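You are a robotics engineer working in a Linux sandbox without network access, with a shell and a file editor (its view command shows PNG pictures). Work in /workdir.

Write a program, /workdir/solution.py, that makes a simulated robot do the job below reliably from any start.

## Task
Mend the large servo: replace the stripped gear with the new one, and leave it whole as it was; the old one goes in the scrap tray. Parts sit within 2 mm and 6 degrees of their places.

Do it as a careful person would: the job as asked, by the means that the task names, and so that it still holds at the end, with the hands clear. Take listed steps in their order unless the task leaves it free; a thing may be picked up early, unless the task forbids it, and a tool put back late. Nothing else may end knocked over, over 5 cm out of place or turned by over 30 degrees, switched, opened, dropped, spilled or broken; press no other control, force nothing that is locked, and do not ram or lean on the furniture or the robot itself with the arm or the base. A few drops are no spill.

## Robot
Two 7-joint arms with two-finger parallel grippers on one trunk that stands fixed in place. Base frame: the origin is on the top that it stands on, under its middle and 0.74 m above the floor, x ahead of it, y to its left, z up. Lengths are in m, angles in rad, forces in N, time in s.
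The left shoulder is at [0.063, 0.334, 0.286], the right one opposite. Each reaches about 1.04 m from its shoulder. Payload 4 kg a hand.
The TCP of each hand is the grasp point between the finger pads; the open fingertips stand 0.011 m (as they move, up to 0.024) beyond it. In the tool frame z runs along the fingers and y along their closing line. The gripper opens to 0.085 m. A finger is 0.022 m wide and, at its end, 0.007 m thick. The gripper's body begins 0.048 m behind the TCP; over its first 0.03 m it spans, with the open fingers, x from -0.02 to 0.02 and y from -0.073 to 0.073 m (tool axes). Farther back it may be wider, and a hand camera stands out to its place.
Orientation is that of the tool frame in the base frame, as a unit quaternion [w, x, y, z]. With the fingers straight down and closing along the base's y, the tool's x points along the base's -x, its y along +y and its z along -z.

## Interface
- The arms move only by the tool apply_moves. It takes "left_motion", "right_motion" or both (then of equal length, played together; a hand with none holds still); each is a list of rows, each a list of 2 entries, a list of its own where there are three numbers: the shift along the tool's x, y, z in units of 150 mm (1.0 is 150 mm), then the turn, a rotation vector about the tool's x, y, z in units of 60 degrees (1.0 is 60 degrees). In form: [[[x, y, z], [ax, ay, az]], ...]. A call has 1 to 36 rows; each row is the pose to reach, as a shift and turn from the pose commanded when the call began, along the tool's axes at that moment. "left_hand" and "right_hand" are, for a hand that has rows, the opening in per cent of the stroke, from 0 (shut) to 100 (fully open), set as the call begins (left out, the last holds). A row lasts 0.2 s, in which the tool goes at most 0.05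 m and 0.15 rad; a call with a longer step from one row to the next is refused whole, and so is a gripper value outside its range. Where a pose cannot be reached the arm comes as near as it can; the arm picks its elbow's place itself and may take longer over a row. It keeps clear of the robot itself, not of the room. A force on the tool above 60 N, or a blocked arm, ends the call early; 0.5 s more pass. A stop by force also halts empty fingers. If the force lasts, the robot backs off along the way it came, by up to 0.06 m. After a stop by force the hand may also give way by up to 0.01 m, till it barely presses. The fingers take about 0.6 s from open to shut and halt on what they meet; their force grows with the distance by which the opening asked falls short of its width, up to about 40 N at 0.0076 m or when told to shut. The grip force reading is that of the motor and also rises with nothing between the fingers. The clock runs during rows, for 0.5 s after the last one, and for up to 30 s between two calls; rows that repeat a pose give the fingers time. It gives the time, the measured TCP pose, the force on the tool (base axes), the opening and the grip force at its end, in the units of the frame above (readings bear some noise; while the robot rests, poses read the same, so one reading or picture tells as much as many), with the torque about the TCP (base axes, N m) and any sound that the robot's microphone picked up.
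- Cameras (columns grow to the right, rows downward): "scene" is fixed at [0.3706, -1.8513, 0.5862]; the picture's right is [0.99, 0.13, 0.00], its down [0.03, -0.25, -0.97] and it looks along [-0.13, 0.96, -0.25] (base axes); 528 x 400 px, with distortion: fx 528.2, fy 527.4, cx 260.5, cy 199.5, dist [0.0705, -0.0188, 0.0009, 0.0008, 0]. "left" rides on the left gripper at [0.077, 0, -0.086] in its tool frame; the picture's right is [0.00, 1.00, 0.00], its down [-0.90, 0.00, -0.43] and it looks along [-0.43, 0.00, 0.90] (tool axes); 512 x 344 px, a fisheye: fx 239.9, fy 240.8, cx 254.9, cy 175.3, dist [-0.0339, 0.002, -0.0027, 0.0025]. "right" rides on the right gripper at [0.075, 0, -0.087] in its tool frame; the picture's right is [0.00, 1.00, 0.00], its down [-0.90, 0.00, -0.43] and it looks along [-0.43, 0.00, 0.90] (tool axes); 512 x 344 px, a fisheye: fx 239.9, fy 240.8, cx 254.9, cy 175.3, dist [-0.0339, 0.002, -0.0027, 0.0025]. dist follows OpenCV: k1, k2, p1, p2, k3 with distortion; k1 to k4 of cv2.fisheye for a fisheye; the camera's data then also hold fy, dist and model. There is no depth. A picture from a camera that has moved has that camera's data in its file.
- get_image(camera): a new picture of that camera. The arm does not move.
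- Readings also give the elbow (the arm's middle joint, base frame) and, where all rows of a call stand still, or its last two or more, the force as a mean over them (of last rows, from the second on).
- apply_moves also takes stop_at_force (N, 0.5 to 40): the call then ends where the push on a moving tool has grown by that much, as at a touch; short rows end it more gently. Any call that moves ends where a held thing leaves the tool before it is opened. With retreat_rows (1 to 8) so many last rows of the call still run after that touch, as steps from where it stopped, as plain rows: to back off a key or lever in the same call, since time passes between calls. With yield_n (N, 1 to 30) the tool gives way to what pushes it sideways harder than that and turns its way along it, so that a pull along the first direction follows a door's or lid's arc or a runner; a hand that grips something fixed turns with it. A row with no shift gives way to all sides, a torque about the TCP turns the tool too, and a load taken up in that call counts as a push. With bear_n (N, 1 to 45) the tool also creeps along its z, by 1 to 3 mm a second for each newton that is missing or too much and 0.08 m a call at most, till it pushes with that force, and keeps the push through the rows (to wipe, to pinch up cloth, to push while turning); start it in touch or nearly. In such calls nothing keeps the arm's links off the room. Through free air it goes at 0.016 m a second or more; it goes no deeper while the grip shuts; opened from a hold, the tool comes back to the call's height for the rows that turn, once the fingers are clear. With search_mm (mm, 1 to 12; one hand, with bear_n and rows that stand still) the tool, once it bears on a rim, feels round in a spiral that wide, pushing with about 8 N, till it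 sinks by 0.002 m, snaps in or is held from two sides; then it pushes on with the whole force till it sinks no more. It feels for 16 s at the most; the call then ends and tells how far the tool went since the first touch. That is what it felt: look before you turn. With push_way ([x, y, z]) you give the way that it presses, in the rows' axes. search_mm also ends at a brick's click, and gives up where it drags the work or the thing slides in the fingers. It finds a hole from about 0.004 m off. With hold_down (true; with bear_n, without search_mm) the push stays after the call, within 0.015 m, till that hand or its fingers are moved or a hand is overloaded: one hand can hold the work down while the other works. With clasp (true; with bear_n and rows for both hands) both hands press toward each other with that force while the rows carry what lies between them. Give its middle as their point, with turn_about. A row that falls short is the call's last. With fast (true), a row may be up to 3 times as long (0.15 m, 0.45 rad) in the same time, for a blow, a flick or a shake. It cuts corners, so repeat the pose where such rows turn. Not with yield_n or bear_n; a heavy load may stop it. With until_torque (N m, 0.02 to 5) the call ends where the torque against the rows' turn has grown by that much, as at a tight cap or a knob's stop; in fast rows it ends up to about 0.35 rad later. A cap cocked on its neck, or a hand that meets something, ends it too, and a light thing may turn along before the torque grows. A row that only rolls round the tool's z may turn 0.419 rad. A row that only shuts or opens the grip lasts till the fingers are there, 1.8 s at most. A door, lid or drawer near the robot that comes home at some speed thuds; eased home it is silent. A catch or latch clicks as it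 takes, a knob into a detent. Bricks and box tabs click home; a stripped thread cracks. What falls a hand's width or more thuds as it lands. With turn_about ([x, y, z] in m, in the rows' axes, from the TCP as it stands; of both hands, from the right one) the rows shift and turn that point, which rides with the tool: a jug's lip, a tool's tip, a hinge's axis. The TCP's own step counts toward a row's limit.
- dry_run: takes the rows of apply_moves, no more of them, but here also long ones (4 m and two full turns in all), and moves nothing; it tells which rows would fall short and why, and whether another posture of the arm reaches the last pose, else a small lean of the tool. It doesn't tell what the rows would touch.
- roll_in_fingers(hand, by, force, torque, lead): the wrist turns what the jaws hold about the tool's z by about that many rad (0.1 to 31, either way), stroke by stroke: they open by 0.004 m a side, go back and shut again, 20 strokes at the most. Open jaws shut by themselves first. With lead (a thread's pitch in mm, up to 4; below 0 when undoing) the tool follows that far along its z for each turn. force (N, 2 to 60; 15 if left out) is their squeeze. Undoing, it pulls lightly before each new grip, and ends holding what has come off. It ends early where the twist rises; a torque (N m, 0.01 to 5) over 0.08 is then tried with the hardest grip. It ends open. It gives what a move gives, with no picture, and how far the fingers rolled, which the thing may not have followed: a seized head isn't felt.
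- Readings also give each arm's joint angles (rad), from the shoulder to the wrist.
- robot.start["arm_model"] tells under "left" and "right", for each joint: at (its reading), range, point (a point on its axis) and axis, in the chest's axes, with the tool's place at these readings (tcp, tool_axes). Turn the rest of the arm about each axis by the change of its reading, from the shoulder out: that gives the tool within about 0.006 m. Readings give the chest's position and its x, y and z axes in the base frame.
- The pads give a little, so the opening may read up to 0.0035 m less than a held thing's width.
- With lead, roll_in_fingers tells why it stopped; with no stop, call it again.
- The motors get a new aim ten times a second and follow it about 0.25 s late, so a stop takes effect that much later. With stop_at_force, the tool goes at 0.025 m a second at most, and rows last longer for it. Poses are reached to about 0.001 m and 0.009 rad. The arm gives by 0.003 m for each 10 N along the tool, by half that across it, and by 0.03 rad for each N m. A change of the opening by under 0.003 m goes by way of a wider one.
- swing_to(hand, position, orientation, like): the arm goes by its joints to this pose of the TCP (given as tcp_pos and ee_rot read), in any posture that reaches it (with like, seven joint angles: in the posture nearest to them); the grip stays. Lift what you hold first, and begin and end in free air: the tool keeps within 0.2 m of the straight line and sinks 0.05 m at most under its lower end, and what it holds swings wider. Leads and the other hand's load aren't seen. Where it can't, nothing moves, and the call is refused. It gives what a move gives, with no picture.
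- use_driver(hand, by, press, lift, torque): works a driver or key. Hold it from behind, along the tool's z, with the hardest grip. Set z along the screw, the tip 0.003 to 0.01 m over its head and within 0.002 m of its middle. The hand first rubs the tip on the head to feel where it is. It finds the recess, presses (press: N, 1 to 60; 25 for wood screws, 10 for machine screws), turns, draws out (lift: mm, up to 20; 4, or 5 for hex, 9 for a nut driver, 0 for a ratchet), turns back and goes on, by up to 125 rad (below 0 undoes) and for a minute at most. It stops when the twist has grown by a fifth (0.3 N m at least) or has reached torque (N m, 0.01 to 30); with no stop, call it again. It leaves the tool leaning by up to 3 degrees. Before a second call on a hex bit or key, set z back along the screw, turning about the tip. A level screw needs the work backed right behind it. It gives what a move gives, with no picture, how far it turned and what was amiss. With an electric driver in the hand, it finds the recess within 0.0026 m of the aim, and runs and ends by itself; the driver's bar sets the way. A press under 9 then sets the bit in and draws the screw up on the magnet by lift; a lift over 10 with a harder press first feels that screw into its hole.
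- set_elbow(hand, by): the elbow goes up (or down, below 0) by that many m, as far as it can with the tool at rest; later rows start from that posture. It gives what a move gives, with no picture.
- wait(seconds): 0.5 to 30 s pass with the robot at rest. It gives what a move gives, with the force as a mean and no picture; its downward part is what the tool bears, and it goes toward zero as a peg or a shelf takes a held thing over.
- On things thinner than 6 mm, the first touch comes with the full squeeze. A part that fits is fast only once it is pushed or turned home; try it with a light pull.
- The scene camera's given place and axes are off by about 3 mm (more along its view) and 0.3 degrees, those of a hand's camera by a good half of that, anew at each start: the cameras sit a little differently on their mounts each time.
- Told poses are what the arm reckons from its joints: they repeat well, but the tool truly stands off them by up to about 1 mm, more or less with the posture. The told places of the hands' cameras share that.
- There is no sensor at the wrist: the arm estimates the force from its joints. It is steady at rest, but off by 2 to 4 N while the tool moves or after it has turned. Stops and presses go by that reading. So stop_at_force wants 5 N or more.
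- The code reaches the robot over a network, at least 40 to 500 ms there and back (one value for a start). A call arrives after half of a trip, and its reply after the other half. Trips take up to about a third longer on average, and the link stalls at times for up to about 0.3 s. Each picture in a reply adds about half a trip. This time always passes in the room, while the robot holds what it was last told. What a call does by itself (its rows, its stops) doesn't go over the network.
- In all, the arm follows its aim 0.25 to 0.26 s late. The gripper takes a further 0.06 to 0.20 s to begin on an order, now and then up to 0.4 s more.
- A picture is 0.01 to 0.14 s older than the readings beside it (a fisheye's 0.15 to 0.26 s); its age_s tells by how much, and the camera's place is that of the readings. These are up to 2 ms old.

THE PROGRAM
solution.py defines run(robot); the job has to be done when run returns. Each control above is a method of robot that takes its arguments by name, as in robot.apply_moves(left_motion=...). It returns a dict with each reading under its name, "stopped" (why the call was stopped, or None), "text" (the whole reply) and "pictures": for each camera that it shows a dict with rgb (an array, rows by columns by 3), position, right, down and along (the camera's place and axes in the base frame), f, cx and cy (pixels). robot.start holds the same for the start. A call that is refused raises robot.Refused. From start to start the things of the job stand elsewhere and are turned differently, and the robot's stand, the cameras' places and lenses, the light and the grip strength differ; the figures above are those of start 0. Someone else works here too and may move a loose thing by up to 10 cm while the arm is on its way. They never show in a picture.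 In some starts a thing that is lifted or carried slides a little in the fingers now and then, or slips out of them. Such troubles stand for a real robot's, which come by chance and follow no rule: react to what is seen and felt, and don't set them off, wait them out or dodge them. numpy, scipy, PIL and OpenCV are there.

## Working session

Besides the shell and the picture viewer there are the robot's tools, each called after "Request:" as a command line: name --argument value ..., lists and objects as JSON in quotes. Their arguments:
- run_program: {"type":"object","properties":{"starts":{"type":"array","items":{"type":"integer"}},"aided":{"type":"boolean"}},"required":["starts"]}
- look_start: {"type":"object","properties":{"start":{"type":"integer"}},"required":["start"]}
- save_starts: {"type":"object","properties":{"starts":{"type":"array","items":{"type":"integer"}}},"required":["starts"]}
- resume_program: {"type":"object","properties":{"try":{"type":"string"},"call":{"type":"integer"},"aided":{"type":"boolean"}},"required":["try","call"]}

Start 0 reads:
time: 0.0
left_tcp_pos: [0.5404, -0.0592, 0.2925]
left_ee_rot: [0.0, 0.0, 1.0, 0.0]
left_wrist_force: [0.0, 0.0, 0.0]
left_moment: [0.0, 0.0, 0.0]
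left_grip_width: 0.0852
left_finger_force: 0.0
left_joint angles: [0.681, 0.81, 0.005, 0.677, -0.003, 1.653, 2.464]
left_elbow: [0.2999, 0.142, 0.5761]
right_tcp_pos: [0.4106, -0.4735, 0.2703]
right_ee_rot: [0.0, 0.0, 1.0, 0.0]
right_wrist_force: [0.0, 0.0, 0.0]
right_moment: [0.0, 0.0, 0.0]
right_grip_width: 0.0852
right_finger_force: 0.0
right_joint angles: [0.175, 0.236, 0.707, 1.765, -0.164, 1.203, -2.562]
right_elbow: [0.1621, -0.319, 0.694]
chest position: [0.0001, 0.0001, 0.2859]
chest axes: [[1.0, 0.0, 0.0], [0.0, 1.0, 0.0], [0.0, 0.0, 1.0]]
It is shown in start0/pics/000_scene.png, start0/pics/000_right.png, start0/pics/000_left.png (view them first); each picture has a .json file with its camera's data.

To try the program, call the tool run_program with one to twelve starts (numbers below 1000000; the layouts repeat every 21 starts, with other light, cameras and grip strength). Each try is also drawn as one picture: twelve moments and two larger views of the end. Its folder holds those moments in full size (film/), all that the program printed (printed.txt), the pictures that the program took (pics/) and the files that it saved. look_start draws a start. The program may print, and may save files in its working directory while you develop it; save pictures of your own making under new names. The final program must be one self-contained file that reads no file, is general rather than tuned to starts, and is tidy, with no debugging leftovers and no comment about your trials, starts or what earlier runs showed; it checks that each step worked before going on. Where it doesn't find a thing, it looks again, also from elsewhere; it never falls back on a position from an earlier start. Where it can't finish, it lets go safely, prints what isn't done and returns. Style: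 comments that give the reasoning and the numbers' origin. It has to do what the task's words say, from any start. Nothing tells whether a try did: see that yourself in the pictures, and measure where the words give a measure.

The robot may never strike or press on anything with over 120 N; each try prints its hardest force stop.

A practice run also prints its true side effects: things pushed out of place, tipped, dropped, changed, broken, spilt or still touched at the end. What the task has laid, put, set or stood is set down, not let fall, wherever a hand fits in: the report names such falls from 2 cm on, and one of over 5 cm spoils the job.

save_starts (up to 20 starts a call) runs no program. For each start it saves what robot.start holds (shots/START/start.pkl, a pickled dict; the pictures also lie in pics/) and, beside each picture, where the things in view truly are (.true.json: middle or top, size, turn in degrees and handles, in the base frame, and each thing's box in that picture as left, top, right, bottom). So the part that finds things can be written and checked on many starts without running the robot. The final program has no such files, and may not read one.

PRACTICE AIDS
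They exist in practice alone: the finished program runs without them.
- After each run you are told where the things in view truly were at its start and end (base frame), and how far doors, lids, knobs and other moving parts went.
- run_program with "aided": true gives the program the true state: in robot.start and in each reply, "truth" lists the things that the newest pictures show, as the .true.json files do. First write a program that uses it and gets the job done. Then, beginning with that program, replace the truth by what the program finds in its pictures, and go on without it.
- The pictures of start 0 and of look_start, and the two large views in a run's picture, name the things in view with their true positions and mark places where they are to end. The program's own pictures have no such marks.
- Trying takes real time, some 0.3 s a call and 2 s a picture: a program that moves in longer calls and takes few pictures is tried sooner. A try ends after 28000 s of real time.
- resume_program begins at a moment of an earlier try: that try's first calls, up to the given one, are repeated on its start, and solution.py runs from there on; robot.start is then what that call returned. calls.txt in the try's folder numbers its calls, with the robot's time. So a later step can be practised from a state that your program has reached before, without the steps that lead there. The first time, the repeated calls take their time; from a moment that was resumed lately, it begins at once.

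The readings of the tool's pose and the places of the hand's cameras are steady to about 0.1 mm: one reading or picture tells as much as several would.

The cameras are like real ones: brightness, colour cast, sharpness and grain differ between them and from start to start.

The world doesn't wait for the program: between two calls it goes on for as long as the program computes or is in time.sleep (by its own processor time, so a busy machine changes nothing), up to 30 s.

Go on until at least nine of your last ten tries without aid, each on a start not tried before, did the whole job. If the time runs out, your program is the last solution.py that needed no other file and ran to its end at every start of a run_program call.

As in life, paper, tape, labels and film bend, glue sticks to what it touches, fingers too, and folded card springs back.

```bash
cd /workdir; ls -laR . | head -50; for f in start0/pics/*.json; do echo $f; cat $f; echo; done; nproc; free -g; python3 -c "import cv2, scipy, numpy; print(cv2.__version__, scipy.__version__, numpy.__version__)"
```

```text
.:
total 16
drwxr-xr-x  4 agent agent 4096 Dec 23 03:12 .
drwxr-xr-x 22 root  root  4096 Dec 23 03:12 ..
drwxr-xr-x  2 agent agent 4096 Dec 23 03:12 pics
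drwxr-xr-x  3 agent agent 4096 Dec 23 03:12 start0

./pics:
total 8
drwxr-xr-x 2 agent agent 4096 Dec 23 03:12 .
drwxr-xr-x 4 agent agent 4096 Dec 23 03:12 ..

./start0:
total 12
drwxr-xr-x 3 agent agent 4096 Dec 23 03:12 .
drwxr-xr-x 4 agent agent 4096 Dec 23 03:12 ..
drwxr-xr-x 2 agent agent 4096 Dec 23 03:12 pics

./start0/pics:
total 764
drwxr-xr-x 2 agent agent   4096 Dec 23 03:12 .
drwxr-xr-x 3 agent agent   4096 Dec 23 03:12 ..
-rw-r--r-- 1 agent agent    267 Jan  1  1970 000_left.json
-rw-r--r-- 1 agent agent 234767 Jan  1  1970 000_left.png
-rw-r--r-- 1 agent agent    273 Jan  1  1970 000_right.json
-rw-r--r-- 1 agent agent 204667 Jan  1  1970 000_right.png
-rw-r--r-- 1 agent agent    276 Jan  1  1970 000_scene.json
-rw-r--r-- 1 agent agent 317877 Jan  1  1970 000_scene.png
start0/pics/000_left.json
{"position": [0.4638, -0.059, 0.3791], "right": [-0.0, 1.0, 0.0009], "down": [0.902, -0.0003, 0.4318], "along": [0.4318, 0.0008, -0.902], "f": 239.9, "cx": 254.9, "cy": 175.3, "fy": 240.8, "dist": [-0.0339, 0.002, -0.0027, 0.0025], "model": "fisheye", "age_s": 0.207}
start0/pics/000_right.json
{"position": [0.3351, -0.4731, 0.3571], "right": [-0.0001, 1.0, 0.0015], "down": [0.9024, -0.0005, 0.4309], "along": [0.4309, 0.0014, -0.9024], "f": 239.9, "cx": 254.9, "cy": 175.3, "fy": 240.8, "dist": [-0.0339, 0.002, -0.0027, 0.0025], "model": "fisheye", "age_s": 0.216}
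start0/pics/000_scene.json
{"position": [0.3706, -1.8513, 0.5862], "right": [0.9911, 0.1333, 0.0], "down": [0.0332, -0.2467, -0.9685], "along": [-0.1291, 0.9599, -0.2489], "f": 528.2, "cx": 260.5, "cy": 199.5, "fy": 527.4, "dist": [0.0705, -0.0188, 0.0009, 0.0008, 0], "model": "radial", "age_s": 0.049}
2
               total        used        free      shared  buff/cache   available
Mem:               3           0           3           0           0           3
Swap:              0           0           0
4.12.0 1.16.1 2.3.5
```

View /workdir/start0/pics/000_scene.png

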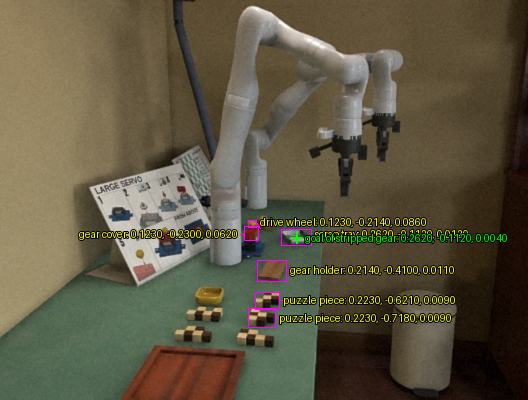

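View /workdir/start0/pics/000_right.png

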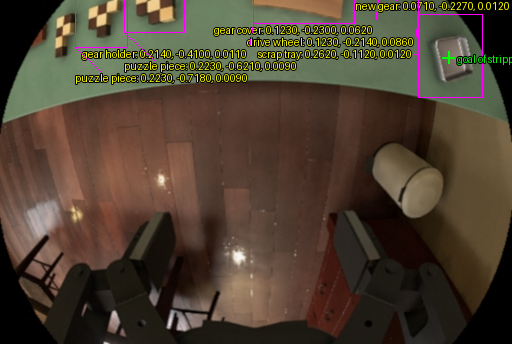

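View /workdir/start0/pics/000_left.png

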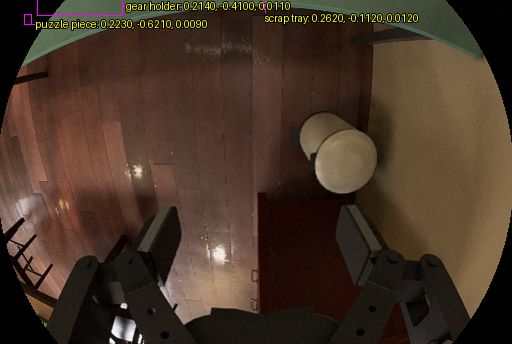

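Request:
save_starts --starts '[0,1,2,3,4,5,6,7,8,9,10,11,12,13,14,15,16,17,18,19]'

```text
shots/0: start.pkl, pics/000_scene.true.json, pics/000_right.true.json, pics/000_left.true.json
shots/1: start.pkl, pics/000_scene.true.json, pics/000_right.true.json, pics/000_left.true.json
shots/2: start.pkl, pics/000_scene.true.json, pics/000_right.true.json, pics/000_left.true.json
shots/3: start.pkl, pics/000_scene.true.json, pics/000_right.true.json, pics/000_left.true.json
shots/4: start.pkl, pics/000_scene.true.json, pics/000_right.true.json, pics/000_left.true.json
shots/5: start.pkl, pics/000_scene.true.json, pics/000_right.true.json, pics/000_left.true.json
shots/6: start.pkl, pics/000_scene.true.json, pics/000_right.true.json, pics/000_left.true.json
shots/7: start.pkl, pics/000_scene.true.json, pics/000_right.true.json, pics/000_left.true.json
shots/8: start.pkl, pics/000_scene.true.json, pics/000_right.true.json, pics/000_left.true.json
shots/9: start.pkl, pics/000_scene.true.json, pics/000_right.true.json, pics/000_left.true.json
shots/10: start.pkl, pics/000_scene.true.json, pics/000_right.true.json, pics/000_left.true.json
shots/11: start.pkl, pics/000_scene.true.json, pics/000_right.true.json, pics/000_left.true.json
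shots/12: start.pkl, pics/000_scene.true.json, pics/000_right.true.json, pics/000_left.true.json
shots/13: start.pkl, pics/000_scene.true.json, pics/000_right.true.json, pics/000_left.true.json
shots/14: start.pkl, pics/000_scene.true.json, pics/000_right.true.json, pics/000_left.true.json
shots/15: start.pkl, pics/000_scene.true.json, pics/000_right.true.json, pics/000_left.true.json
shots/16: start.pkl, pics/000_scene.true.json, pics/000_right.true.json, pics/000_left.true.json
shots/17: start.pkl, pics/000_scene.true.json, pics/000_right.true.json, pics/000_left.true.json
shots/18: start.pkl, pics/000_scene.true.json, pics/000_right.true.json, pics/000_left.true.json
shots/19: start.pkl, pics/000_scene.true.json, pics/000_right.true.json, pics/000_left.true.json
```

```bash
cd /workdir; ls shots/0 shots/0/pics; cat shots/0/pics/*.true.json; python3 -c "
import pickle
s=pickle.load(open('shots/0/start.pkl','rb'))
for k,v in s.items():
    if k=='pictures':
        for c,p in v.items(): print(c,{a:(b if a!='rgb' else b.shape) for a,b in p.items()})
    else: print(k,repr(v))
"
```

```text
shots/0:
pics
start.pkl

shots/0/pics:
000_left.json
000_left.png
000_left.true.json
000_right.json
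000_right.png
000_right.true.json
000_scene.json
000_scene.png
000_scene.true.json
{"time_s": 0.0, "things": [{"name": "new gear", "centre": [0.071, -0.227, 0.012], "size": [0.025, 0.023, 0.016], "yaw": 65.0, "tilt": 22, "foot_top_z": [-0.001, 0.025]}, {"name": "gear cover", "centre": [0.123, -0.23, 0.062], "size": [0.068, 0.036, 0.026], "yaw": 90.0, "tilt": 0, "foot_top_z": [0.049, 0.075]}, {"name": "drive wheel", "centre": [0.123, -0.214, 0.086], "size": [0.028, 0.028, 0.015], "yaw": 90.0, "tilt": 0, "foot_top_z": [0.078, 0.093]}, {"name": "scrap", "top": [0.262, -0.112, 0.004], "size": [0.094, 0.074], "yaw": 114.0}, {"name": "gear holder", "centre": [0.214, -0.41, 0.011], "size": [0.13, 0.06, 0.021], "yaw": 84.0, "tilt": 0, "foot_top_z": [0.0, 0.021], "box": [37, -57, 122, 15]}, {"name": "puzzle piece", "centre": [0.223, -0.621, 0.009], "size": [0.059, 0.059, 0.018], "yaw": 3.0, "tilt": 0, "foot_top_z": [0.0, 0.018], "box": [24, 14, 31, 24]}, {"name": "scrap tray", "centre": [0.262, -0.112, 0.012], "size": [0.1, 0.08, 0.024], "yaw": 114.0, "tilt": 0, "foot_top_z": [0.0, 0.024], "box": [173, -72, 261, -11]}, {"name": "puzzle piece", "centre": [0.223, -0.718, 0.009], "size": [0.059, 0.059, 0.018], "yaw": 179.0, "tilt": 0, "foot_top_z": [0.0, 0.018]}]}{"time_s": 0.0, "things": [{"name": "new gear", "centre": [0.071, -0.227, 0.012], "size": [0.025, 0.023, 0.016], "yaw": 65.0, "tilt": 22, "foot_top_z": [-0.001, 0.025], "box": [385, -62, 407, -44]}, {"name": "gear cover", "centre": [0.123, -0.23, 0.062], "size": [0.068, 0.036, 0.026], "yaw": 90.0, "tilt": 0, "foot_top_z": [0.049, 0.075], "box": [379, -66, 449, -10]}, {"name": "drive wheel", "centre": [0.123, -0.214, 0.086], "size": [0.028, 0.028, 0.015], "yaw": 90.0, "tilt": 0, "foot_top_z": [0.078, 0.093], "box": [420, -49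, 453, -22]}, {"name": "scrap", "top": [0.262, -0.112, 0.004], "size": [0.094, 0.074], "yaw": 114.0}, {"name": "gear holder", "centre": [0.214, -0.41, 0.011], "size": [0.13, 0.06, 0.021], "yaw": 84.0, "tilt": 0, "foot_top_z": [0.0, 0.021], "box": [253, -31, 354, 23]}, {"name": "puzzle piece", "centre": [0.223, -0.621, 0.009], "size": [0.059, 0.059, 0.018], "yaw": 3.0, "tilt": 0, "foot_top_z": [0.0, 0.018], "box": [124, -17, 184, 32]}, {"name": "scrap tray", "centre": [0.262, -0.112, 0.012], "size": [0.1, 0.08, 0.024], "yaw": 114.0, "tilt": 0, "foot_top_z": [0.0, 0.024], "box": [418, 14, 482, 97]}, {"name": "puzzle piece", "centre": [0.223, -0.718, 0.009], "size": [0.059, 0.059, 0.018], "yaw": 179.0, "tilt": 0, "foot_top_z": [0.0, 0.018], "box": [75, -5, 127, 47]}]}{"time_s": 0.0, "things": [{"name": "new gear", "centre": [0.071, -0.227, 0.012], "size": [0.025, 0.023, 0.016], "yaw": 65.0, "tilt": 22, "foot_top_z": [-0.001, 0.025]}, {"name": "gear cover", "centre": [0.123, -0.23, 0.062], "size": [0.068, 0.036, 0.026], "yaw": 90.0, "tilt": 0, "foot_top_z": [0.049, 0.075], "box": [244, 226, 258, 240]}, {"name": "drive wheel", "centre": [0.123, -0.214, 0.086], "size": [0.028, 0.028, 0.015], "yaw": 90.0, "tilt": 0, "foot_top_z": [0.078, 0.093], "box": [248, 220, 256, 227]}, {"name": "scrap", "top": [0.262, -0.112, 0.004], "size": [0.094, 0.074], "yaw": 114.0}, {"name": "gear holder", "centre": [0.214, -0.41, 0.011], "size": [0.13, 0.06, 0.021], "yaw": 84.0, "tilt": 0, "foot_top_z": [0.0, 0.021], "box": [257, 260, 286, 281]}, {"name": "puzzle piece", "centre": [0.223, -0.621, 0.009], "size": [0.059, 0.059, 0.018], "yaw": 3.0, "tilt": 0, "foot_top_z": [0.0, 0.018], "box": [255, 292, 279, 309]}, {"name": "scrap tray", "centre": [0.262, -0.112, 0.012], "size": [0.1, 0.08, 0.024],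 "yaw": 114.0, "tilt": 0, "foot_top_z": [0.0, 0.024], "box": [281, 229, 311, 245]}, {"name": "puzzle piece", "centre": [0.223, -0.718, 0.009], "size": [0.059, 0.059, 0.018], "yaw": 179.0, "tilt": 0, "foot_top_z": [0.0, 0.018], "box": [248, 308, 275, 327]}]}stopped None
text 'time: 0.0\nleft_tcp_pos: [0.5404, -0.0592, 0.2925]\nleft_ee_rot: [0.0, 0.0, 1.0, 0.0]\nleft_wrist_force: [0.0, 0.0, 0.0]\nleft_moment: [0.0, 0.0, 0.0]\nleft_grip_width: 0.0852\nleft_finger_force: 0.0\nleft_joint angles: [0.681, 0.81, 0.005, 0.677, -0.003, 1.653, 2.464]\nleft_elbow: [0.2999, 0.142, 0.5761]\nright_tcp_pos: [0.4106, -0.4735, 0.2703]\nright_ee_rot: [0.0, 0.0, 1.0, 0.0]\nright_wrist_force: [0.0, 0.0, 0.0]\nright_moment: [0.0, 0.0, 0.0]\nright_grip_width: 0.0852\nright_finger_force: 0.0\nright_joint angles: [0.175, 0.236, 0.707, 1.765, -0.164, 1.203, -2.562]\nright_elbow: [0.1621, -0.319, 0.694]\nchest position: [0.0001, 0.0001, 0.2859]\nchest axes: [[1.0, 0.0, 0.0], [0.0, 1.0, 0.0], [0.0, 0.0, 1.0]]'
time 0.0
left_tcp_pos [0.5404, -0.0592, 0.2925]
left_ee_rot [0.0, 0.0, 1.0, 0.0]
left_wrist_force [0.0, 0.0, 0.0]
left_moment [0.0, 0.0, 0.0]
left_grip_width 0.0852
left_finger_force 0.0
left_joint angles [0.681, 0.81, 0.005, 0.677, -0.003, 1.653, 2.464]
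left_elbow [0.2999, 0.142, 0.5761]
right_tcp_pos [0.4106, -0.4735, 0.2703]
right_ee_rot [0.0, 0.0, 1.0, 0.0]
right_wrist_force [0.0, 0.0, 0.0]
right_moment [0.0, 0.0, 0.0]
right_grip_width 0.0852
right_finger_force 0.0
right_joint angles [0.175, 0.236, 0.707, 1.765, -0.164, 1.203, -2.562]
right_elbow [0.1621, -0.319, 0.694]
chest position [0.0001, 0.0001, 0.2859]
chest axes [[1.0, 0.0, 0.0], [0.0, 1.0, 0.0], [0.0, 0.0, 1.0]]
scene {'position': array([ 0.3706, -1.8513,  0.5862]), 'right': array([0.9911, 0.1333, 0.    ]), 'down': array([ 0.0332, -0.2467, -0.9685]), 'along': array([-0.1291,  0.9599, -0.2489]), 'f': 528.2, 'cx': 260.5, 'cy': 199.5, 'fy': 527.4, 'dist': array([ 0.0705, -0.0188,  0.0009,  0.0008,  0.    ]), 'model': 'radial', 'age_s': 0.049, 'rgb': (400, 528, 3)}
right {'position': array([ 0.3351, -0.4731,  0.3571]), 'right': array([-1.0e-04,  1.0e+00,  1.5e-03]), 'down': array([ 9.024e-01, -5.000e-04,  4.309e-01]), 'along': array([ 0.4309,  0.0014, -0.9024]), 'f': 239.9, 'cx': 254.9, 'cy': 175.3, 'fy': 240.8, 'dist': array([-0.0339,  0.002 , -0.0027,  0.0025]), 'model': 'fisheye', 'age_s': 0.216, 'rgb': (344, 512, 3)}
left {'position': array([ 0.4638, -0.059 ,  0.3791]), 'right': array([-0.e+00,  1.e+00,  9.e-04]), 'down': array([ 9.020e-01, -3.000e-04,  4.318e-01]), 'along': array([ 4.318e-01,  8.000e-04, -9.020e-01]), 'f': 239.9, 'cx': 254.9, 'cy': 175.3, 'fy': 240.8, 'dist': array([-0.0339,  0.002 , -0.0027,  0.0025]), 'model': 'fisheye', 'age_s': 0.207, 'rgb': (344, 512, 3)}
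arm_model {'left': {'at': [0.68103, 0.80983, 0.00541, 0.67771, -0.00367, 1.65318, 2.4644], 'range': [[-3.05433, 3.05433], [-2.19911, 2.19911], [-3.05433, 3.05433], [0.03491, 2.53073], [-3.05433, 3.05433], [-2.04204, 2.04204], [-3.05433, 3.05433]], 'point': [[0.06, 0.33, -0.1283], [0.0634, 0.3342, 0.0], [0.1858, 0.2432, 0.1451], [0.3001, 0.1423, 0.2902], [0.458, 0.0071, 0.3075], [0.5401, -0.0592, 0.3163], [0.5401, -0.0594, 0.1488]], 'axis': [[0.0, 0.0, -1.0], [0.6296, 0.7769, 0.0], [0.5627, -0.456, 0.6896], [0.6267, 0.7793, 0.0039], [0.7764, -0.6248, 0.0831], [0.6269, 0.7791, 0.0003], [0.0009, -0.0003, -1.0]], 'slides': [False, False, False, False, False, False, False], 'tcp': [0.5403, -0.0594, 0.0068], 'tool_axes': [[-1.0, 0.0004, -0.0009], [0.0004, 1.0, -0.0003], [0.0009, -0.0003, -1.0]]}, 'right': {'at': [0.17418, 0.23544, 0.70721, 1.76383, -0.16389, 1.20183, -2.56284], 'range': [[-3.05433, 3.05433], [-2.19911, 2.19911], [-3.05433, 3.05433], [0.03491, 2.53073], [-3.05433, 3.05433], [-2.04204, 2.04204], [-3.05433, 3.05433]], 'point': [[0.06, -0.33, -0.1283], [0.0609, -0.3353, 0.0], [0.1104, -0.3331, 0.2046], [0.1619, -0.3191, 0.4082], [0.3278, -0.4199, 0.3321], [0.4106, -0.4738, 0.2939], [0.4107, -0.4736, 0.1264]], 'axis': [[0.0, 0.0, 1.0], [-0.1734, 0.9849, 0.0], [-0.2298, -0.0405, -0.9724], [0.4905, 0.8582, -0.1516], [-0.7809, 0.51, 0.3606], [0.547, 0.8372, 0.0005], [-0.0002, -0.0004, 1.0]], 'slides': [False, False, False, False, False, False, False], 'tcp': [0.4108, -0.4735, -0.0156], 'tool_axes': [[-1.0, 0.0, -0.0002], [0.0, 1.0, 0.0004], [0.0002, 0.0004, -1.0]]}}
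```

Request:
save_starts --starts '[20,21,22,42]'

```text
shots/20: start.pkl, pics/000_scene.true.json, pics/000_right.true.json, pics/000_left.true.json
shots/21: start.pkl, pics/000_scene.true.json, pics/000_right.true.json, pics/000_left.true.json
shots/22: start.pkl, pics/000_scene.true.json, pics/000_right.true.json, pics/000_left.true.json
shots/42: start.pkl, pics/000_scene.true.json, pics/000_right.true.json, pics/000_left.true.json
```

```bash
cd /workdir; cat > lay.py <<'E'
import pickle,json,glob,sys
import numpy as np
from PIL import Image
S=[int(a) for a in sys.argv[1:]] or list(range(23))+[42]
for i in S:
    s=pickle.load(open(f'shots/{i}/start.pkl','rb'))
    seen={}
    for f in glob.glob(f'shots/{i}/pics/*.true.json'):
        for t in json.load(open(f))['things']:
            seen[(t['name'],tuple(t.get('centre',t.get('top'))))]=t
    print('==',i,'L',s['left_tcp_pos'],'R',s['right_tcp_pos'],'chest',s['chest position'],'cam',s['pictures']['scene']['position'], s['pictures']['scene']['f'],s['pictures']['right']['f'],s['pictures']['left']['f'],s['pictures']['right']['rgb'].shape, s['arm_model']['right']['point'][0])
    for k in sorted(seen):
        t=seen[k]; print('   ',t['name'],k[1],t['size'],t['yaw'],t.get('tilt'))
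E
python3 lay.py
python3 -c "
from PIL import Image
for k in range(4):
    W=Image.new('RGB',(528*3,800))
    for j in range(6):
        i=k*6+j
        if i==23:i=42
        W.paste(Image.open(f'shots/{i}/pics/000_scene.png'),(528*(j%3),400*(j//3)))
    W.save(f'pics/sc{k}.png')
"
```

```text
== 0 L [0.5404, -0.0592, 0.2925] R [0.4106, -0.4735, 0.2703] chest [0.0001, 0.0001, 0.2859] cam [ 0.3706 -1.8513  0.5862] 528.2 239.9 239.9 (344, 512, 3) [0.06, -0.33, -0.1283]
    drive wheel (0.123, -0.214, 0.086) [0.028, 0.028, 0.015] 90.0 0
    gear cover (0.123, -0.23, 0.062) [0.068, 0.036, 0.026] 90.0 0
    gear holder (0.214, -0.41, 0.011) [0.13, 0.06, 0.021] 84.0 0
    new gear (0.071, -0.227, 0.012) [0.025, 0.023, 0.016] 65.0 22
    puzzle piece (0.223, -0.718, 0.009) [0.059, 0.059, 0.018] 179.0 0
    puzzle piece (0.223, -0.621, 0.009) [0.059, 0.059, 0.018] 3.0 0
    scrap (0.262, -0.112, 0.004) [0.094, 0.074] 114.0 None
    scrap tray (0.262, -0.112, 0.012) [0.1, 0.08, 0.024] 114.0 0
== 1 L [0.4906, 0.3905, 0.3132] R [0.376, -0.0042, 0.3613] chest [0.0, -0.0, 0.2858] cam [0.0284 0.9511 0.3625] 433.8 239.9 239.9 (344, 512, 3) [0.06, -0.33, -0.1283]
    drive wheel (0.177, 0.014, 0.086) [0.028, 0.028, 0.015] -90.0 0
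    gear cover (0.177, 0.03, 0.062) [0.068, 0.036, 0.026] -90.0 0
    leaflet (0.504, 0.001, 0.133) [0.42, 0.193, 0.265] -94.0 0
    new gear (0.161, 0.321, 0.008) [0.025, 0.023, 0.016] 45.0 0
    puzzle piece (0.217, 0.518, 0.009) [0.079, 0.039, 0.018] 179.0 0
    scrap (0.275, -0.013, 0.004) [0.094, 0.074] 92.0 None
    scrap tray (0.275, -0.013, 0.012) [0.1, 0.08, 0.024] 92.0 0
    small dish (0.227, 0.42, 0.011) [0.066, 0.066, 0.022] -90.0 0
    trackball ball (0.238, -0.247, 0.025) [0.04, 0.04, 0.04] 179.0 0
== 2 L [0.2054, 0.781, 0.2911] R [0.372, 0.0583, 0.2863] chest [-0.0001, -0.0, 0.2859] cam [ 0.5585 -0.3486  0.3465] 528.2 239.9 239.9 (344, 512, 3) [0.06, -0.33, -0.1283]
    drive wheel (0.173, 0.536, 0.086) [0.028, 0.028, 0.015] 90.0 0
    gear cover (0.173, 0.52, 0.062) [0.068, 0.036, 0.026] 90.0 0
    gear holder (0.22, 0.323, 0.011) [0.13, 0.06, 0.021] 117.0 0
    new gear (0.266, 0.554, 0.008) [0.025, 0.023, 0.016] -84.0 0
    position card (-0.116, 0.985, 0.124) [0.4, 0.183, 0.248] 90.0 0
    puzzle piece (0.133, -0.065, 0.009) [0.039, 0.079, 0.018] 92.0 0
    puzzle piece (0.133, 0.032, 0.009) [0.079, 0.039, 0.018] -1.0 0
    puzzle piece (0.273, -0.065, 0.009) [0.039, 0.079, 0.018] 87.0 0
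    puzzle piece (0.273, 0.032, 0.009) [0.059, 0.059, 0.018] 179.0 0
    puzzle piece (0.273, 0.129, 0.009) [0.059, 0.059, 0.018] 3.0 0
    scrap (0.093, 0.598, 0.004) [0.094, 0.074] 62.0 None
    scrap tray (0.093, 0.598, 0.012) [0.1, 0.08, 0.024] 62.0 0
    small dish (0.099, 0.749, 0.011) [0.066, 0.066, 0.022] 113.0 0
    small dish (0.123, 0.13, 0.011) [0.066, 0.066, 0.022] 90.0 0
    trackball ball (0.099, 0.749, 0.025) [0.04, 0.04, 0.04] 16.0 0
== 3 L [0.4696, 0.2737, 0.2685] R [0.4436, -0.1205, 0.3184] chest [-0.0, 0.0, 0.2857] cam [-0.4089  0.6755  0.3562] 435.6 239.9 239.9 (344, 512, 3) [0.06, -0.33, -0.1283]
    drive wheel (0.177, 0.014, 0.086) [0.028, 0.028, 0.015] -90.0 0
    gear cover (0.177, 0.03, 0.062) [0.068, 0.036, 0.026] -90.0 0
    gear holder (0.136, 0.198, 0.011) [0.13, 0.06, 0.021] -112.0 0
    leaflet (0.461, 0.106, 0.133) [0.42, 0.193, 0.265] -91.0 0
    new gear (0.119, 0.22, 0.02) [0.025, 0.023, 0.016] -101.0 0
    position card (0.466, -0.435, 0.124) [0.4, 0.183, 0.248] -90.0 0
    puzzle piece (0.217, 0.518, 0.009) [0.079, 0.039, 0.018] 179.0 0
    scrap (0.067, -0.151, 0.004) [0.094, 0.074] -92.0 None
    small dish (0.227, 0.42, 0.011) [0.066, 0.066, 0.022] -90.0 0
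    small dish (0.246, -0.151, 0.011) [0.066, 0.066, 0.022] -96.0 0
    trackball ball (0.246, -0.151, 0.025) [0.04, 0.04, 0.04] 167.0 0
== 4 L [0.4182, 0.1903, 0.3505] R [0.4048, -0.2182, 0.363] chest [-0.0, 0.0001, 0.2858] cam [0.0385 0.7337 0.4508] 503.4 239.9 239.9 (344, 512, 3) [0.06, -0.33, -0.1283]
    drive wheel (0.177, 0.014, 0.086) [0.028, 0.028, 0.015] -90.0 0
    gear cover (0.177, 0.03, 0.062) [0.068, 0.036, 0.026] -90.0 0
    leaflet (0.499, 0.025, 0.133) [0.42, 0.193, 0.265] -90.0 0
    new gear (0.258, -0.01, 0.008) [0.025, 0.023, 0.016] 113.0 0
    position card (0.466, -0.435, 0.124) [0.4, 0.183, 0.248] -90.0 0
    scrap (0.198, -0.187, 0.004) [0.094, 0.074] -79.0 None
    scrap tray (0.198, -0.187, 0.012) [0.1, 0.08, 0.024] -79.0 0
    small dish (0.327, -0.087, 0.011) [0.066, 0.066, 0.022] -84.0 0
    trackball ball (0.327, -0.087, 0.025) [0.04, 0.04, 0.04] 179.0 0
== 5 L [0.36, 0.1089, 0.357] R [0.4277, -0.1701, 0.2722] chest [0.0001, 0.0001, 0.2858] cam [-0.25   -0.2406  1.2593] 528.2 239.9 239.9 (344, 512, 3) [0.06, -0.33, -0.1283]
    drive wheel (0.127, 0.014, 0.086) [0.028, 0.028, 0.015] -90.0 0
    gear cover (0.127, 0.03, 0.062) [0.068, 0.036, 0.026] -90.0 0
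    leaflet (0.429, 0.069, 0.133) [0.42, 0.193, 0.265] -95.0 0
    new gear (0.217, 0.014, 0.008) [0.025, 0.023, 0.016] 166.0 0
    position card (0.416, -0.435, 0.124) [0.4, 0.183, 0.248] -90.0 0
    scrap (0.099, -0.204, 0.004) [0.094, 0.074] -54.0 None
    scrap tray (0.099, -0.204, 0.012) [0.1, 0.08, 0.024] -54.0 0
    small dish (0.26, -0.085, 0.011) [0.066, 0.066, 0.022] -76.0 0
    trackball ball (0.26, -0.085, 0.025) [0.04, 0.04, 0.04] -173.0 0
== 6 L [0.456, -0.0601, 0.3782] R [0.3978, -0.4506, 0.3451] chest [-0.0001, 0.0001, 0.2857] cam [ 0.4207 -1.3206  0.5249] 528.2 239.9 239.9 (344, 512, 3) [0.06, -0.33, -0.1283]
    drive wheel (0.123, -0.214, 0.086) [0.028, 0.028, 0.015] 90.0 0
    gear cover (0.123, -0.23, 0.062) [0.068, 0.036, 0.026] 90.0 0
    gear holder (0.248, -0.42, 0.011) [0.13, 0.06, 0.021] 130.0 0
    new gear (0.095, -0.154, 0.008) [0.025, 0.023, 0.016] 88.0 0
    puzzle piece (0.223, -0.621, 0.009) [0.059, 0.059, 0.018] 3.0 0
    scrap (0.135, -0.009, 0.004) [0.094, 0.074] 65.0 None
== 7 L [0.5103, 0.3419, 0.277] R [0.3692, -0.0727, 0.375] chest [-0.0001, 0.0, 0.2857] cam [-0.1499  0.1294  1.0381] 371.5 239.9 239.9 (344, 512, 3) [0.06, -0.33, -0.1283]
    drive wheel (0.177, 0.014, 0.086) [0.028, 0.028, 0.015] -90.0 0
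    gear cover (0.177, 0.03, 0.062) [0.068, 0.036, 0.026] -90.0 0
    gear holder (0.2, 0.225, 0.011) [0.13, 0.06, 0.021] -100.0 0
    leaflet (0.366, 0.134, 0.133) [0.42, 0.193, 0.265] -91.0 0
    new gear (0.064, 0.237, 0.008) [0.025, 0.023, 0.016] 51.0 0
    puzzle piece (0.217, 0.518, 0.009) [0.079, 0.039, 0.018] 179.0 0
    scrap (0.133, -0.146, 0.004) [0.094, 0.074] -58.0 None
    scrap tray (0.133, -0.146, 0.012) [0.1, 0.08, 0.024] -58.0 0
    small dish (0.227, 0.42, 0.011) [0.066, 0.066, 0.022] -90.0 0
    small dish (0.295, -0.176, 0.011) [0.066, 0.066, 0.022] -109.0 0
    trackball ball (0.295, -0.176, 0.025) [0.04, 0.04, 0.04] 154.0 0
== 8 L [0.4179, 0.1919, 0.3701] R [0.4475, -0.105, 0.282] chest [-0.0001, 0.0001, 0.2858] cam [-0.5574  0.9057  0.4176] 528.2 239.9 239.9 (344, 512, 3) [0.06, -0.33, -0.1283]
    drive wheel (0.127, 0.014, 0.086) [0.028, 0.028, 0.015] -90.0 0
    gear cover (0.127, 0.03, 0.062) [0.068, 0.036, 0.026] -90.0 0
    leaflet (0.446, 0.055, 0.133) [0.42, 0.193, 0.265] -92.0 0
    new gear (0.204, 0.071, 0.008) [0.025, 0.023, 0.016] -47.0 0
    position card (0.416, -0.435, 0.124) [0.4, 0.183, 0.248] -90.0 0
    scrap (0.11, -0.124, 0.004) [0.094, 0.074] -65.0 None
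    scrap tray (0.11, -0.124, 0.012) [0.1, 0.08, 0.024] -65.0 0
    small dish (0.28, -0.053, 0.011) [0.066, 0.066, 0.022] -113.0 0
    trackball ball (0.28, -0.053, 0.025) [0.04, 0.04, 0.04] 150.0 0
== 9 L [0.4121, 0.2045, 0.2832] R [0.365, -0.089, 0.3401] chest [0.0, 0.0001, 0.2857] cam [-0.0423  0.1858  0.9299] 514.7 239.9 239.9 (344, 512, 3) [0.06, -0.33, -0.1283]
    drive wheel (0.177, 0.014, 0.086) [0.028, 0.028, 0.015] -90.0 0
    gear cover (0.177, 0.03, 0.062) [0.068, 0.036, 0.026] -90.0 0
    leaflet (0.477, 0.06, 0.133) [0.42, 0.193, 0.265] -81.0 0
    new gear (0.224, 0.107, 0.008) [0.025, 0.023, 0.016] -107.0 0
    position card (0.466, -0.435, 0.124) [0.4, 0.183, 0.248] -90.0 0
    scrap (0.15, -0.123, 0.004) [0.094, 0.074] -76.0 None
    scrap tray (0.15, -0.123, 0.012) [0.1, 0.08, 0.024] -76.0 0
    small dish (0.227, 0.42, 0.011) [0.066, 0.066, 0.022] -90.0 0
    small dish (0.281, -0.236, 0.011) [0.066, 0.066, 0.022] -63.0 0
    trackball ball (0.281, -0.236, 0.025) [0.04, 0.04, 0.04] -160.0 0
== 10 L [0.4105, 0.2075, 0.2875] R [0.4421, -0.1259, 0.3285] chest [0.0, 0.0, 0.2859] cam [-0.3362 -0.4938  0.456 ] 503.1 239.9 239.9 (344, 512, 3) [0.06, -0.33, -0.1283]
    drive wheel (0.177, 0.014, 0.086) [0.028, 0.028, 0.015] -90.0 0
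    gear cover (0.177, 0.03, 0.062) [0.068, 0.036, 0.026] -90.0 0
    gear holder (0.151, 0.186, 0.011) [0.13, 0.06, 0.021] -123.0 0
    leaflet (0.453, 0.066, 0.133) [0.42, 0.193, 0.265] -89.0 0
    new gear (0.26, 0.147, 0.008) [0.025, 0.023, 0.016] 53.0 0
    position card (0.466, -0.435, 0.124) [0.4, 0.183, 0.248] -90.0 0
    scrap (0.181, -0.138, 0.004) [0.094, 0.074] -100.0 None
    scrap tray (0.181, -0.138, 0.012) [0.1, 0.08, 0.024] -100.0 0
    small dish (0.227, 0.42, 0.011) [0.066, 0.066, 0.022] -90.0 0
    small dish (0.289, -0.137, 0.011) [0.066, 0.066, 0.022] -109.0 0
    trackball ball (0.289, -0.137, 0.025) [0.04, 0.04, 0.04] 154.0 0
== 11 L [0.5368, 0.4092, 0.2818] R [0.3578, -0.1151, 0.3596] chest [0.0001, 0.0002, 0.2857] cam [-0.7979  1.3523  0.6159] 528.2 239.9 239.9 (344, 512, 3) [0.06, -0.33, -0.1283]
    drive wheel (0.177, 0.014, 0.086) [0.028, 0.028, 0.015] -90.0 0
    gear cover (0.177, 0.03, 0.062) [0.068, 0.036, 0.026] -90.0 0
    leaflet (0.449, 0.009, 0.133) [0.42, 0.193, 0.265] -89.0 0
    new gear (0.124, 0.007, 0.011) [0.025, 0.023, 0.016] 0.0 20
    position card (0.466, -0.435, 0.124) [0.4, 0.183, 0.248] -90.0 0
    puzzle piece (0.217, 0.518, 0.009) [0.079, 0.039, 0.018] 179.0 0
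    scrap (0.274, 0.076, 0.004) [0.094, 0.074] -76.0 None
    scrap tray (0.274, 0.076, 0.012) [0.1, 0.08, 0.024] -76.0 0
    small dish (0.227, 0.42, 0.011) [0.066, 0.066, 0.022] -90.0 0
    small dish (0.24, -0.15, 0.011) [0.066, 0.066, 0.022] -80.0 0
    trackball ball (0.24, -0.15, 0.025) [0.04, 0.04, 0.04] -177.0 0
== 12 L [0.4494, 0.4748, 0.3584] R [0.3755, 0.0091, 0.3508] chest [-0.0002, 0.0, 0.2859] cam [-0.1434  0.0596  1.0911] 528.2 239.9 239.9 (344, 512, 3) [0.06, -0.33, -0.1283]
    drive wheel (0.127, 0.064, 0.086) [0.028, 0.028, 0.015] -90.0 0
    gear cover (0.127, 0.08, 0.062) [0.068, 0.036, 0.026] -90.0 0
    leaflet (0.366, 0.165, 0.133) [0.42, 0.193, 0.265] -82.0 0
    new gear (0.056, 0.134, 0.014) [0.025, 0.023, 0.016] 162.0 44
    scrap (0.144, -0.131, 0.004) [0.094, 0.074] -71.0 None
    scrap tray (0.144, -0.131, 0.012) [0.1, 0.08, 0.024] -71.0 0
    small dish (0.177, 0.47, 0.011) [0.066, 0.066, 0.022] -90.0 0
    small dish (0.261, -0.119, 0.011) [0.066, 0.066, 0.022] -91.0 0
    trackball ball (0.261, -0.119, 0.025) [0.04, 0.04, 0.04] 173.0 0
== 13 L [0.4242, 0.1774, 0.2989] R [0.4334, -0.1532, 0.287] chest [0.0, -0.0001, 0.2856] cam [-0.0408  0.0344  0.9989] 352.5 239.9 239.9 (344, 512, 3) [0.06, -0.33, -0.1283]
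    drive wheel (0.177, 0.014, 0.086) [0.028, 0.028, 0.015] -90.0 0
    gear cover (0.177, 0.03, 0.062) [0.068, 0.036, 0.026] -90.0 0
    leaflet (0.468, 0.121, 0.133) [0.42, 0.193, 0.265] -73.0 0
    new gear (0.045, 0.107, 0.008) [0.025, 0.023, 0.016] 153.0 0
    position card (0.466, -0.435, 0.124) [0.4, 0.183, 0.248] -90.0 0
    scrap (0.167, -0.166, 0.004) [0.094, 0.074] -88.0 None
    scrap tray (0.167, -0.166, 0.012) [0.1, 0.08, 0.024] -88.0 0
    small dish (0.227, 0.42, 0.011) [0.066, 0.066, 0.022] -90.0 0
    small dish (0.321, -0.179, 0.011) [0.066, 0.066, 0.022] -93.0 0
    trackball ball (0.321, -0.179, 0.025) [0.04, 0.04, 0.04] 170.0 0
== 14 L [0.3977, 0.2299, 0.3036] R [0.4961, -0.2232, 0.2836] chest [-0.0, -0.0001, 0.2857] cam [-0.0351  0.0256  1.0309] 342.6 239.9 239.9 (344, 512, 3) [0.06, -0.33, -0.1283]
    drive wheel (0.177, 0.014, 0.086) [0.028, 0.028, 0.015] -90.0 0
    gear cover (0.177, 0.03, 0.062) [0.068, 0.036, 0.026] -90.0 0
    gear holder (0.188, 0.208, 0.011) [0.13, 0.06, 0.021] -90.0 0
    leaflet (0.472, 0.001, 0.133) [0.42, 0.193, 0.265] -88.0 0
    new gear (0.087, 0.057, 0.008) [0.025, 0.023, 0.016] -173.0 0
    position card (0.466, -0.435, 0.124) [0.4, 0.183, 0.248] -90.0 0
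    scrap (0.091, -0.123, 0.004) [0.094, 0.074] -94.0 None
    small dish (0.182, -0.253, 0.011) [0.066, 0.066, 0.022] -64.0 0
    small dish (0.227, 0.42, 0.011) [0.066, 0.066, 0.022] -90.0 0
    trackball ball (0.182, -0.253, 0.025) [0.04, 0.04, 0.04] -161.0 0
== 15 L [0.3692, -0.0707, 0.375] R [0.3975, -0.4598, 0.3581] chest [0.0001, -0.0, 0.2859] cam [ 0.8497 -1.1608  0.3677] 528.2 239.9 239.9 (344, 512, 3) [0.06, -0.33, -0.1283]
    drive wheel (0.123, -0.214, 0.086) [0.028, 0.028, 0.015] 90.0 0
    gear cover (0.123, -0.23, 0.062) [0.068, 0.036, 0.026] 90.0 0
    gear holder (0.218, -0.289, 0.011) [0.13, 0.06, 0.021] 66.0 0
    new gear (0.221, -0.402, 0.008) [0.025, 0.023, 0.016] -168.0 0
    puzzle piece (0.223, -0.621, 0.009) [0.059, 0.059, 0.018] 3.0 0
    scrap (0.225, -0.061, 0.004) [0.094, 0.074] 88.0 None
    scrap tray (0.225, -0.061, 0.012) [0.1, 0.08, 0.024] 88.0 0
== 16 L [0.4591, 0.2904, 0.3347] R [0.4288, -0.1673, 0.2723] chest [0.0001, -0.0, 0.2858] cam [-0.8302  1.2342  0.5998] 528.2 239.9 239.9 (344, 512, 3) [0.06, -0.33, -0.1283]
    drive wheel (0.127, 0.014, 0.086) [0.028, 0.028, 0.015] -90.0 0
    gear cover (0.127, 0.03, 0.062) [0.068, 0.036, 0.026] -90.0 0
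    leaflet (0.424, 0.043, 0.133) [0.42, 0.193, 0.265] -85.0 0
    new gear (0.167, 0.16, 0.008) [0.025, 0.023, 0.016] 30.0 0
    position card (0.416, -0.435, 0.124) [0.4, 0.183, 0.248] -90.0 0
    scrap (0.122, -0.209, 0.004) [0.094, 0.074] -81.0 None
    scrap tray (0.122, -0.209, 0.012) [0.1, 0.08, 0.024] -81.0 0
    small dish (0.25, -0.225, 0.011) [0.066, 0.066, 0.022] -77.0 0
    trackball ball (0.25, -0.225, 0.025) [0.04, 0.04, 0.04] -173.0 0
== 17 L [0.4955, 0.3825, 0.3145] R [0.3746, -0.0345, 0.3096] chest [-0.0, -0.0, 0.2859] cam [-0.383  -0.4417  0.5462] 526.3 239.9 239.9 (344, 512, 3) [0.06, -0.33, -0.1283]
    drive wheel (0.177, 0.014, 0.086) [0.028, 0.028, 0.015] -90.0 0
    gear cover (0.177, 0.03, 0.062) [0.068, 0.036, 0.026] -90.0 0
    leaflet (0.452, 0.073, 0.133) [0.42, 0.193, 0.265] -88.0 0
    new gear (0.094, 0.258, 0.008) [0.025, 0.023, 0.016] -14.0 0
    puzzle piece (0.217, 0.518, 0.009) [0.079, 0.039, 0.018] 179.0 0
    scrap (0.279, -0.059, 0.004) [0.094, 0.074] -91.0 None
    scrap tray (0.279, -0.059, 0.012) [0.1, 0.08, 0.024] -91.0 0
    small dish (0.227, 0.42, 0.011) [0.066, 0.066, 0.022] -90.0 0
    small dish (0.267, -0.24, 0.011) [0.066, 0.066, 0.022] -85.0 0
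    trackball ball (0.267, -0.24, 0.025) [0.04, 0.04, 0.04] 178.0 0
== 18 L [0.4654, 0.2805, 0.3525] R [0.3671, -0.0828, 0.3683] chest [-0.0, 0.0, 0.2856] cam [-1.0507  1.119   0.4325] 528.2 239.9 239.9 (344, 512, 3) [0.06, -0.33, -0.1283]
    drive wheel (0.177, 0.014, 0.086) [0.028, 0.028, 0.015] -90.0 0
    gear cover (0.177, 0.03, 0.062) [0.068, 0.036, 0.026] -90.0 0
    gear holder (0.221, 0.185, 0.011) [0.13, 0.06, 0.021] -57.0 0
    leaflet (0.49, 0.097, 0.133) [0.42, 0.193, 0.265] -88.0 0
    new gear (0.223, 0.136, 0.02) [0.025, 0.023, 0.016] 96.0 0
    scrap (0.077, -0.162, 0.004) [0.094, 0.074] -83.0 None
    small dish (0.205, -0.116, 0.011) [0.066, 0.066, 0.022] -100.0 0
    small dish (0.227, 0.42, 0.011) [0.066, 0.066, 0.022] -90.0 0
    trackball ball (0.205, -0.116, 0.025) [0.04, 0.04, 0.04] 163.0 0
== 19 L [0.5047, 0.4337, 0.2722] R [0.5357, -0.0888, 0.2928] chest [-0.0, 0.0001, 0.2858] cam [-0.3645 -0.4902  0.3275] 505.8 239.9 239.9 (344, 512, 3) [0.06, -0.33, -0.1283]
    drive wheel (0.177, 0.064, 0.086) [0.028, 0.028, 0.015] -90.0 0
    gear cover (0.177, 0.08, 0.062) [0.068, 0.036, 0.026] -90.0 0
    leaflet (0.486, 0.084, 0.133) [0.42, 0.193, 0.265] -92.0 0
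    new gear (0.252, 0.128, 0.008) [0.025, 0.023, 0.016] -12.0 0
    position card (0.466, -0.385, 0.124) [0.4, 0.183, 0.248] -90.0 0
    puzzle piece (0.217, 0.568, 0.009) [0.079, 0.039, 0.018] 179.0 0
    scrap (0.127, -0.073, 0.004) [0.094, 0.074] -85.0 None
    small dish (0.227, 0.47, 0.011) [0.066, 0.066, 0.022] -90.0 0
    small dish (0.252, -0.093, 0.011) [0.066, 0.066, 0.022] -80.0 0
    trackball ball (0.252, -0.093, 0.025) [0.04, 0.04, 0.04] -177.0 0
== 20 L [0.4336, 0.1509, 0.3277] R [0.4205, -0.1855, 0.3326] chest [0.0, -0.0001, 0.2858] cam [-1.0323  1.0925  0.4659] 528.2 239.9 239.9 (344, 512, 3) [0.06, -0.33, -0.1283]
    drive wheel (0.177, 0.014, 0.086) [0.028, 0.028, 0.015] -90.0 0
    gear cover (0.177, 0.03, 0.062) [0.068, 0.036, 0.026] -90.0 0
    leaflet (0.435, 0.141, 0.133) [0.42, 0.193, 0.265] -79.0 0
    new gear (0.123, -0.041, 0.008) [0.025, 0.023, 0.016] 69.0 0
    position card (0.466, -0.435, 0.124) [0.4, 0.183, 0.248] -90.0 0
    scrap (0.061, -0.151, 0.004) [0.094, 0.074] -97.0 None
    small dish (0.203, -0.267, 0.011) [0.066, 0.066, 0.022] -129.0 0
    trackball ball (0.203, -0.267, 0.025) [0.04, 0.04, 0.04] 134.0 0
== 21 L [0.4589, -0.0296, 0.378] R [0.3797, -0.4988, 0.3247] chest [-0.0001, -0.0001, 0.2858] cam [0.9594 0.102  0.3569] 528.2 239.9 239.9 (344, 512, 3) [0.06, -0.33, -0.1283]
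    drive wheel (0.123, -0.214, 0.086) [0.028, 0.028, 0.015] 90.0 0
    gear cover (0.123, -0.23, 0.062) [0.068, 0.036, 0.026] 90.0 0
    gear holder (0.214, -0.41, 0.011) [0.13, 0.06, 0.021] 84.0 0
    new gear (0.071, -0.227, 0.012) [0.025, 0.023, 0.016] 65.0 22
    puzzle piece (0.223, -0.718, 0.009) [0.059, 0.059, 0.018] 179.0 0
    puzzle piece (0.223, -0.621, 0.009) [0.059, 0.059, 0.018] 3.0 0
    scrap (0.262, -0.112, 0.004) [0.094, 0.074] 114.0 None
    scrap tray (0.262, -0.112, 0.012) [0.1, 0.08, 0.024] 114.0 0
== 22 L [0.415, 0.3514, 0.3696] R [0.3721, -0.0551, 0.3036] chest [-0.0001, 0.0, 0.2858] cam [-0.3543 -0.4886  0.4916] 490.6 239.9 239.9 (344, 512, 3) [0.06, -0.33, -0.1283]
    drive wheel (0.177, 0.014, 0.086) [0.028, 0.028, 0.015] -90.0 0
    gear cover (0.177, 0.03, 0.062) [0.068, 0.036, 0.026] -90.0 0
    gear holder (0.121, 0.147, 0.011) [0.13, 0.06, 0.021] -121.0 0
    leaflet (0.504, 0.002, 0.133) [0.42, 0.193, 0.265] -94.0 0
    new gear (0.161, 0.321, 0.008) [0.025, 0.023, 0.016] 45.0 0
    puzzle piece (0.217, 0.518, 0.009) [0.079, 0.039, 0.018] 179.0 0
    scrap (0.275, -0.013, 0.004) [0.094, 0.074] 92.0 None
    scrap tray (0.275, -0.013, 0.012) [0.1, 0.08, 0.024] 92.0 0
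    small dish (0.227, 0.42, 0.011) [0.066, 0.066, 0.022] -90.0 0
    small dish (0.238, -0.247, 0.011) [0.066, 0.066, 0.022] -84.0 0
    trackball ball (0.238, -0.247, 0.025) [0.04, 0.04, 0.04] 179.0 0
== 42 L [0.4585, -0.0331, 0.3775] R [0.4536, -0.511, 0.2974] chest [-0.0, 0.0, 0.2858] cam [0.9585 0.0935 0.3561] 528.2 239.9 239.9 (344, 512, 3) [0.06, -0.33, -0.1283]
    drive wheel (0.123, -0.214, 0.086) [0.028, 0.028, 0.015] 90.0 0
    gear cover (0.123, -0.23, 0.062) [0.068, 0.036, 0.026] 90.0 0
    gear holder (0.214, -0.41, 0.011) [0.13, 0.06, 0.021] 84.0 0
    new gear (0.071, -0.227, 0.012) [0.025, 0.023, 0.016] 65.0 22
    puzzle piece (0.223, -0.718, 0.009) [0.059, 0.059, 0.018] 179.0 0
    puzzle piece (0.223, -0.621, 0.009) [0.059, 0.059, 0.018] 3.0 0
    scrap (0.262, -0.112, 0.004) [0.094, 0.074] 114.0 None
    scrap tray (0.262, -0.112, 0.012) [0.1, 0.08, 0.024] 114.0 0
```

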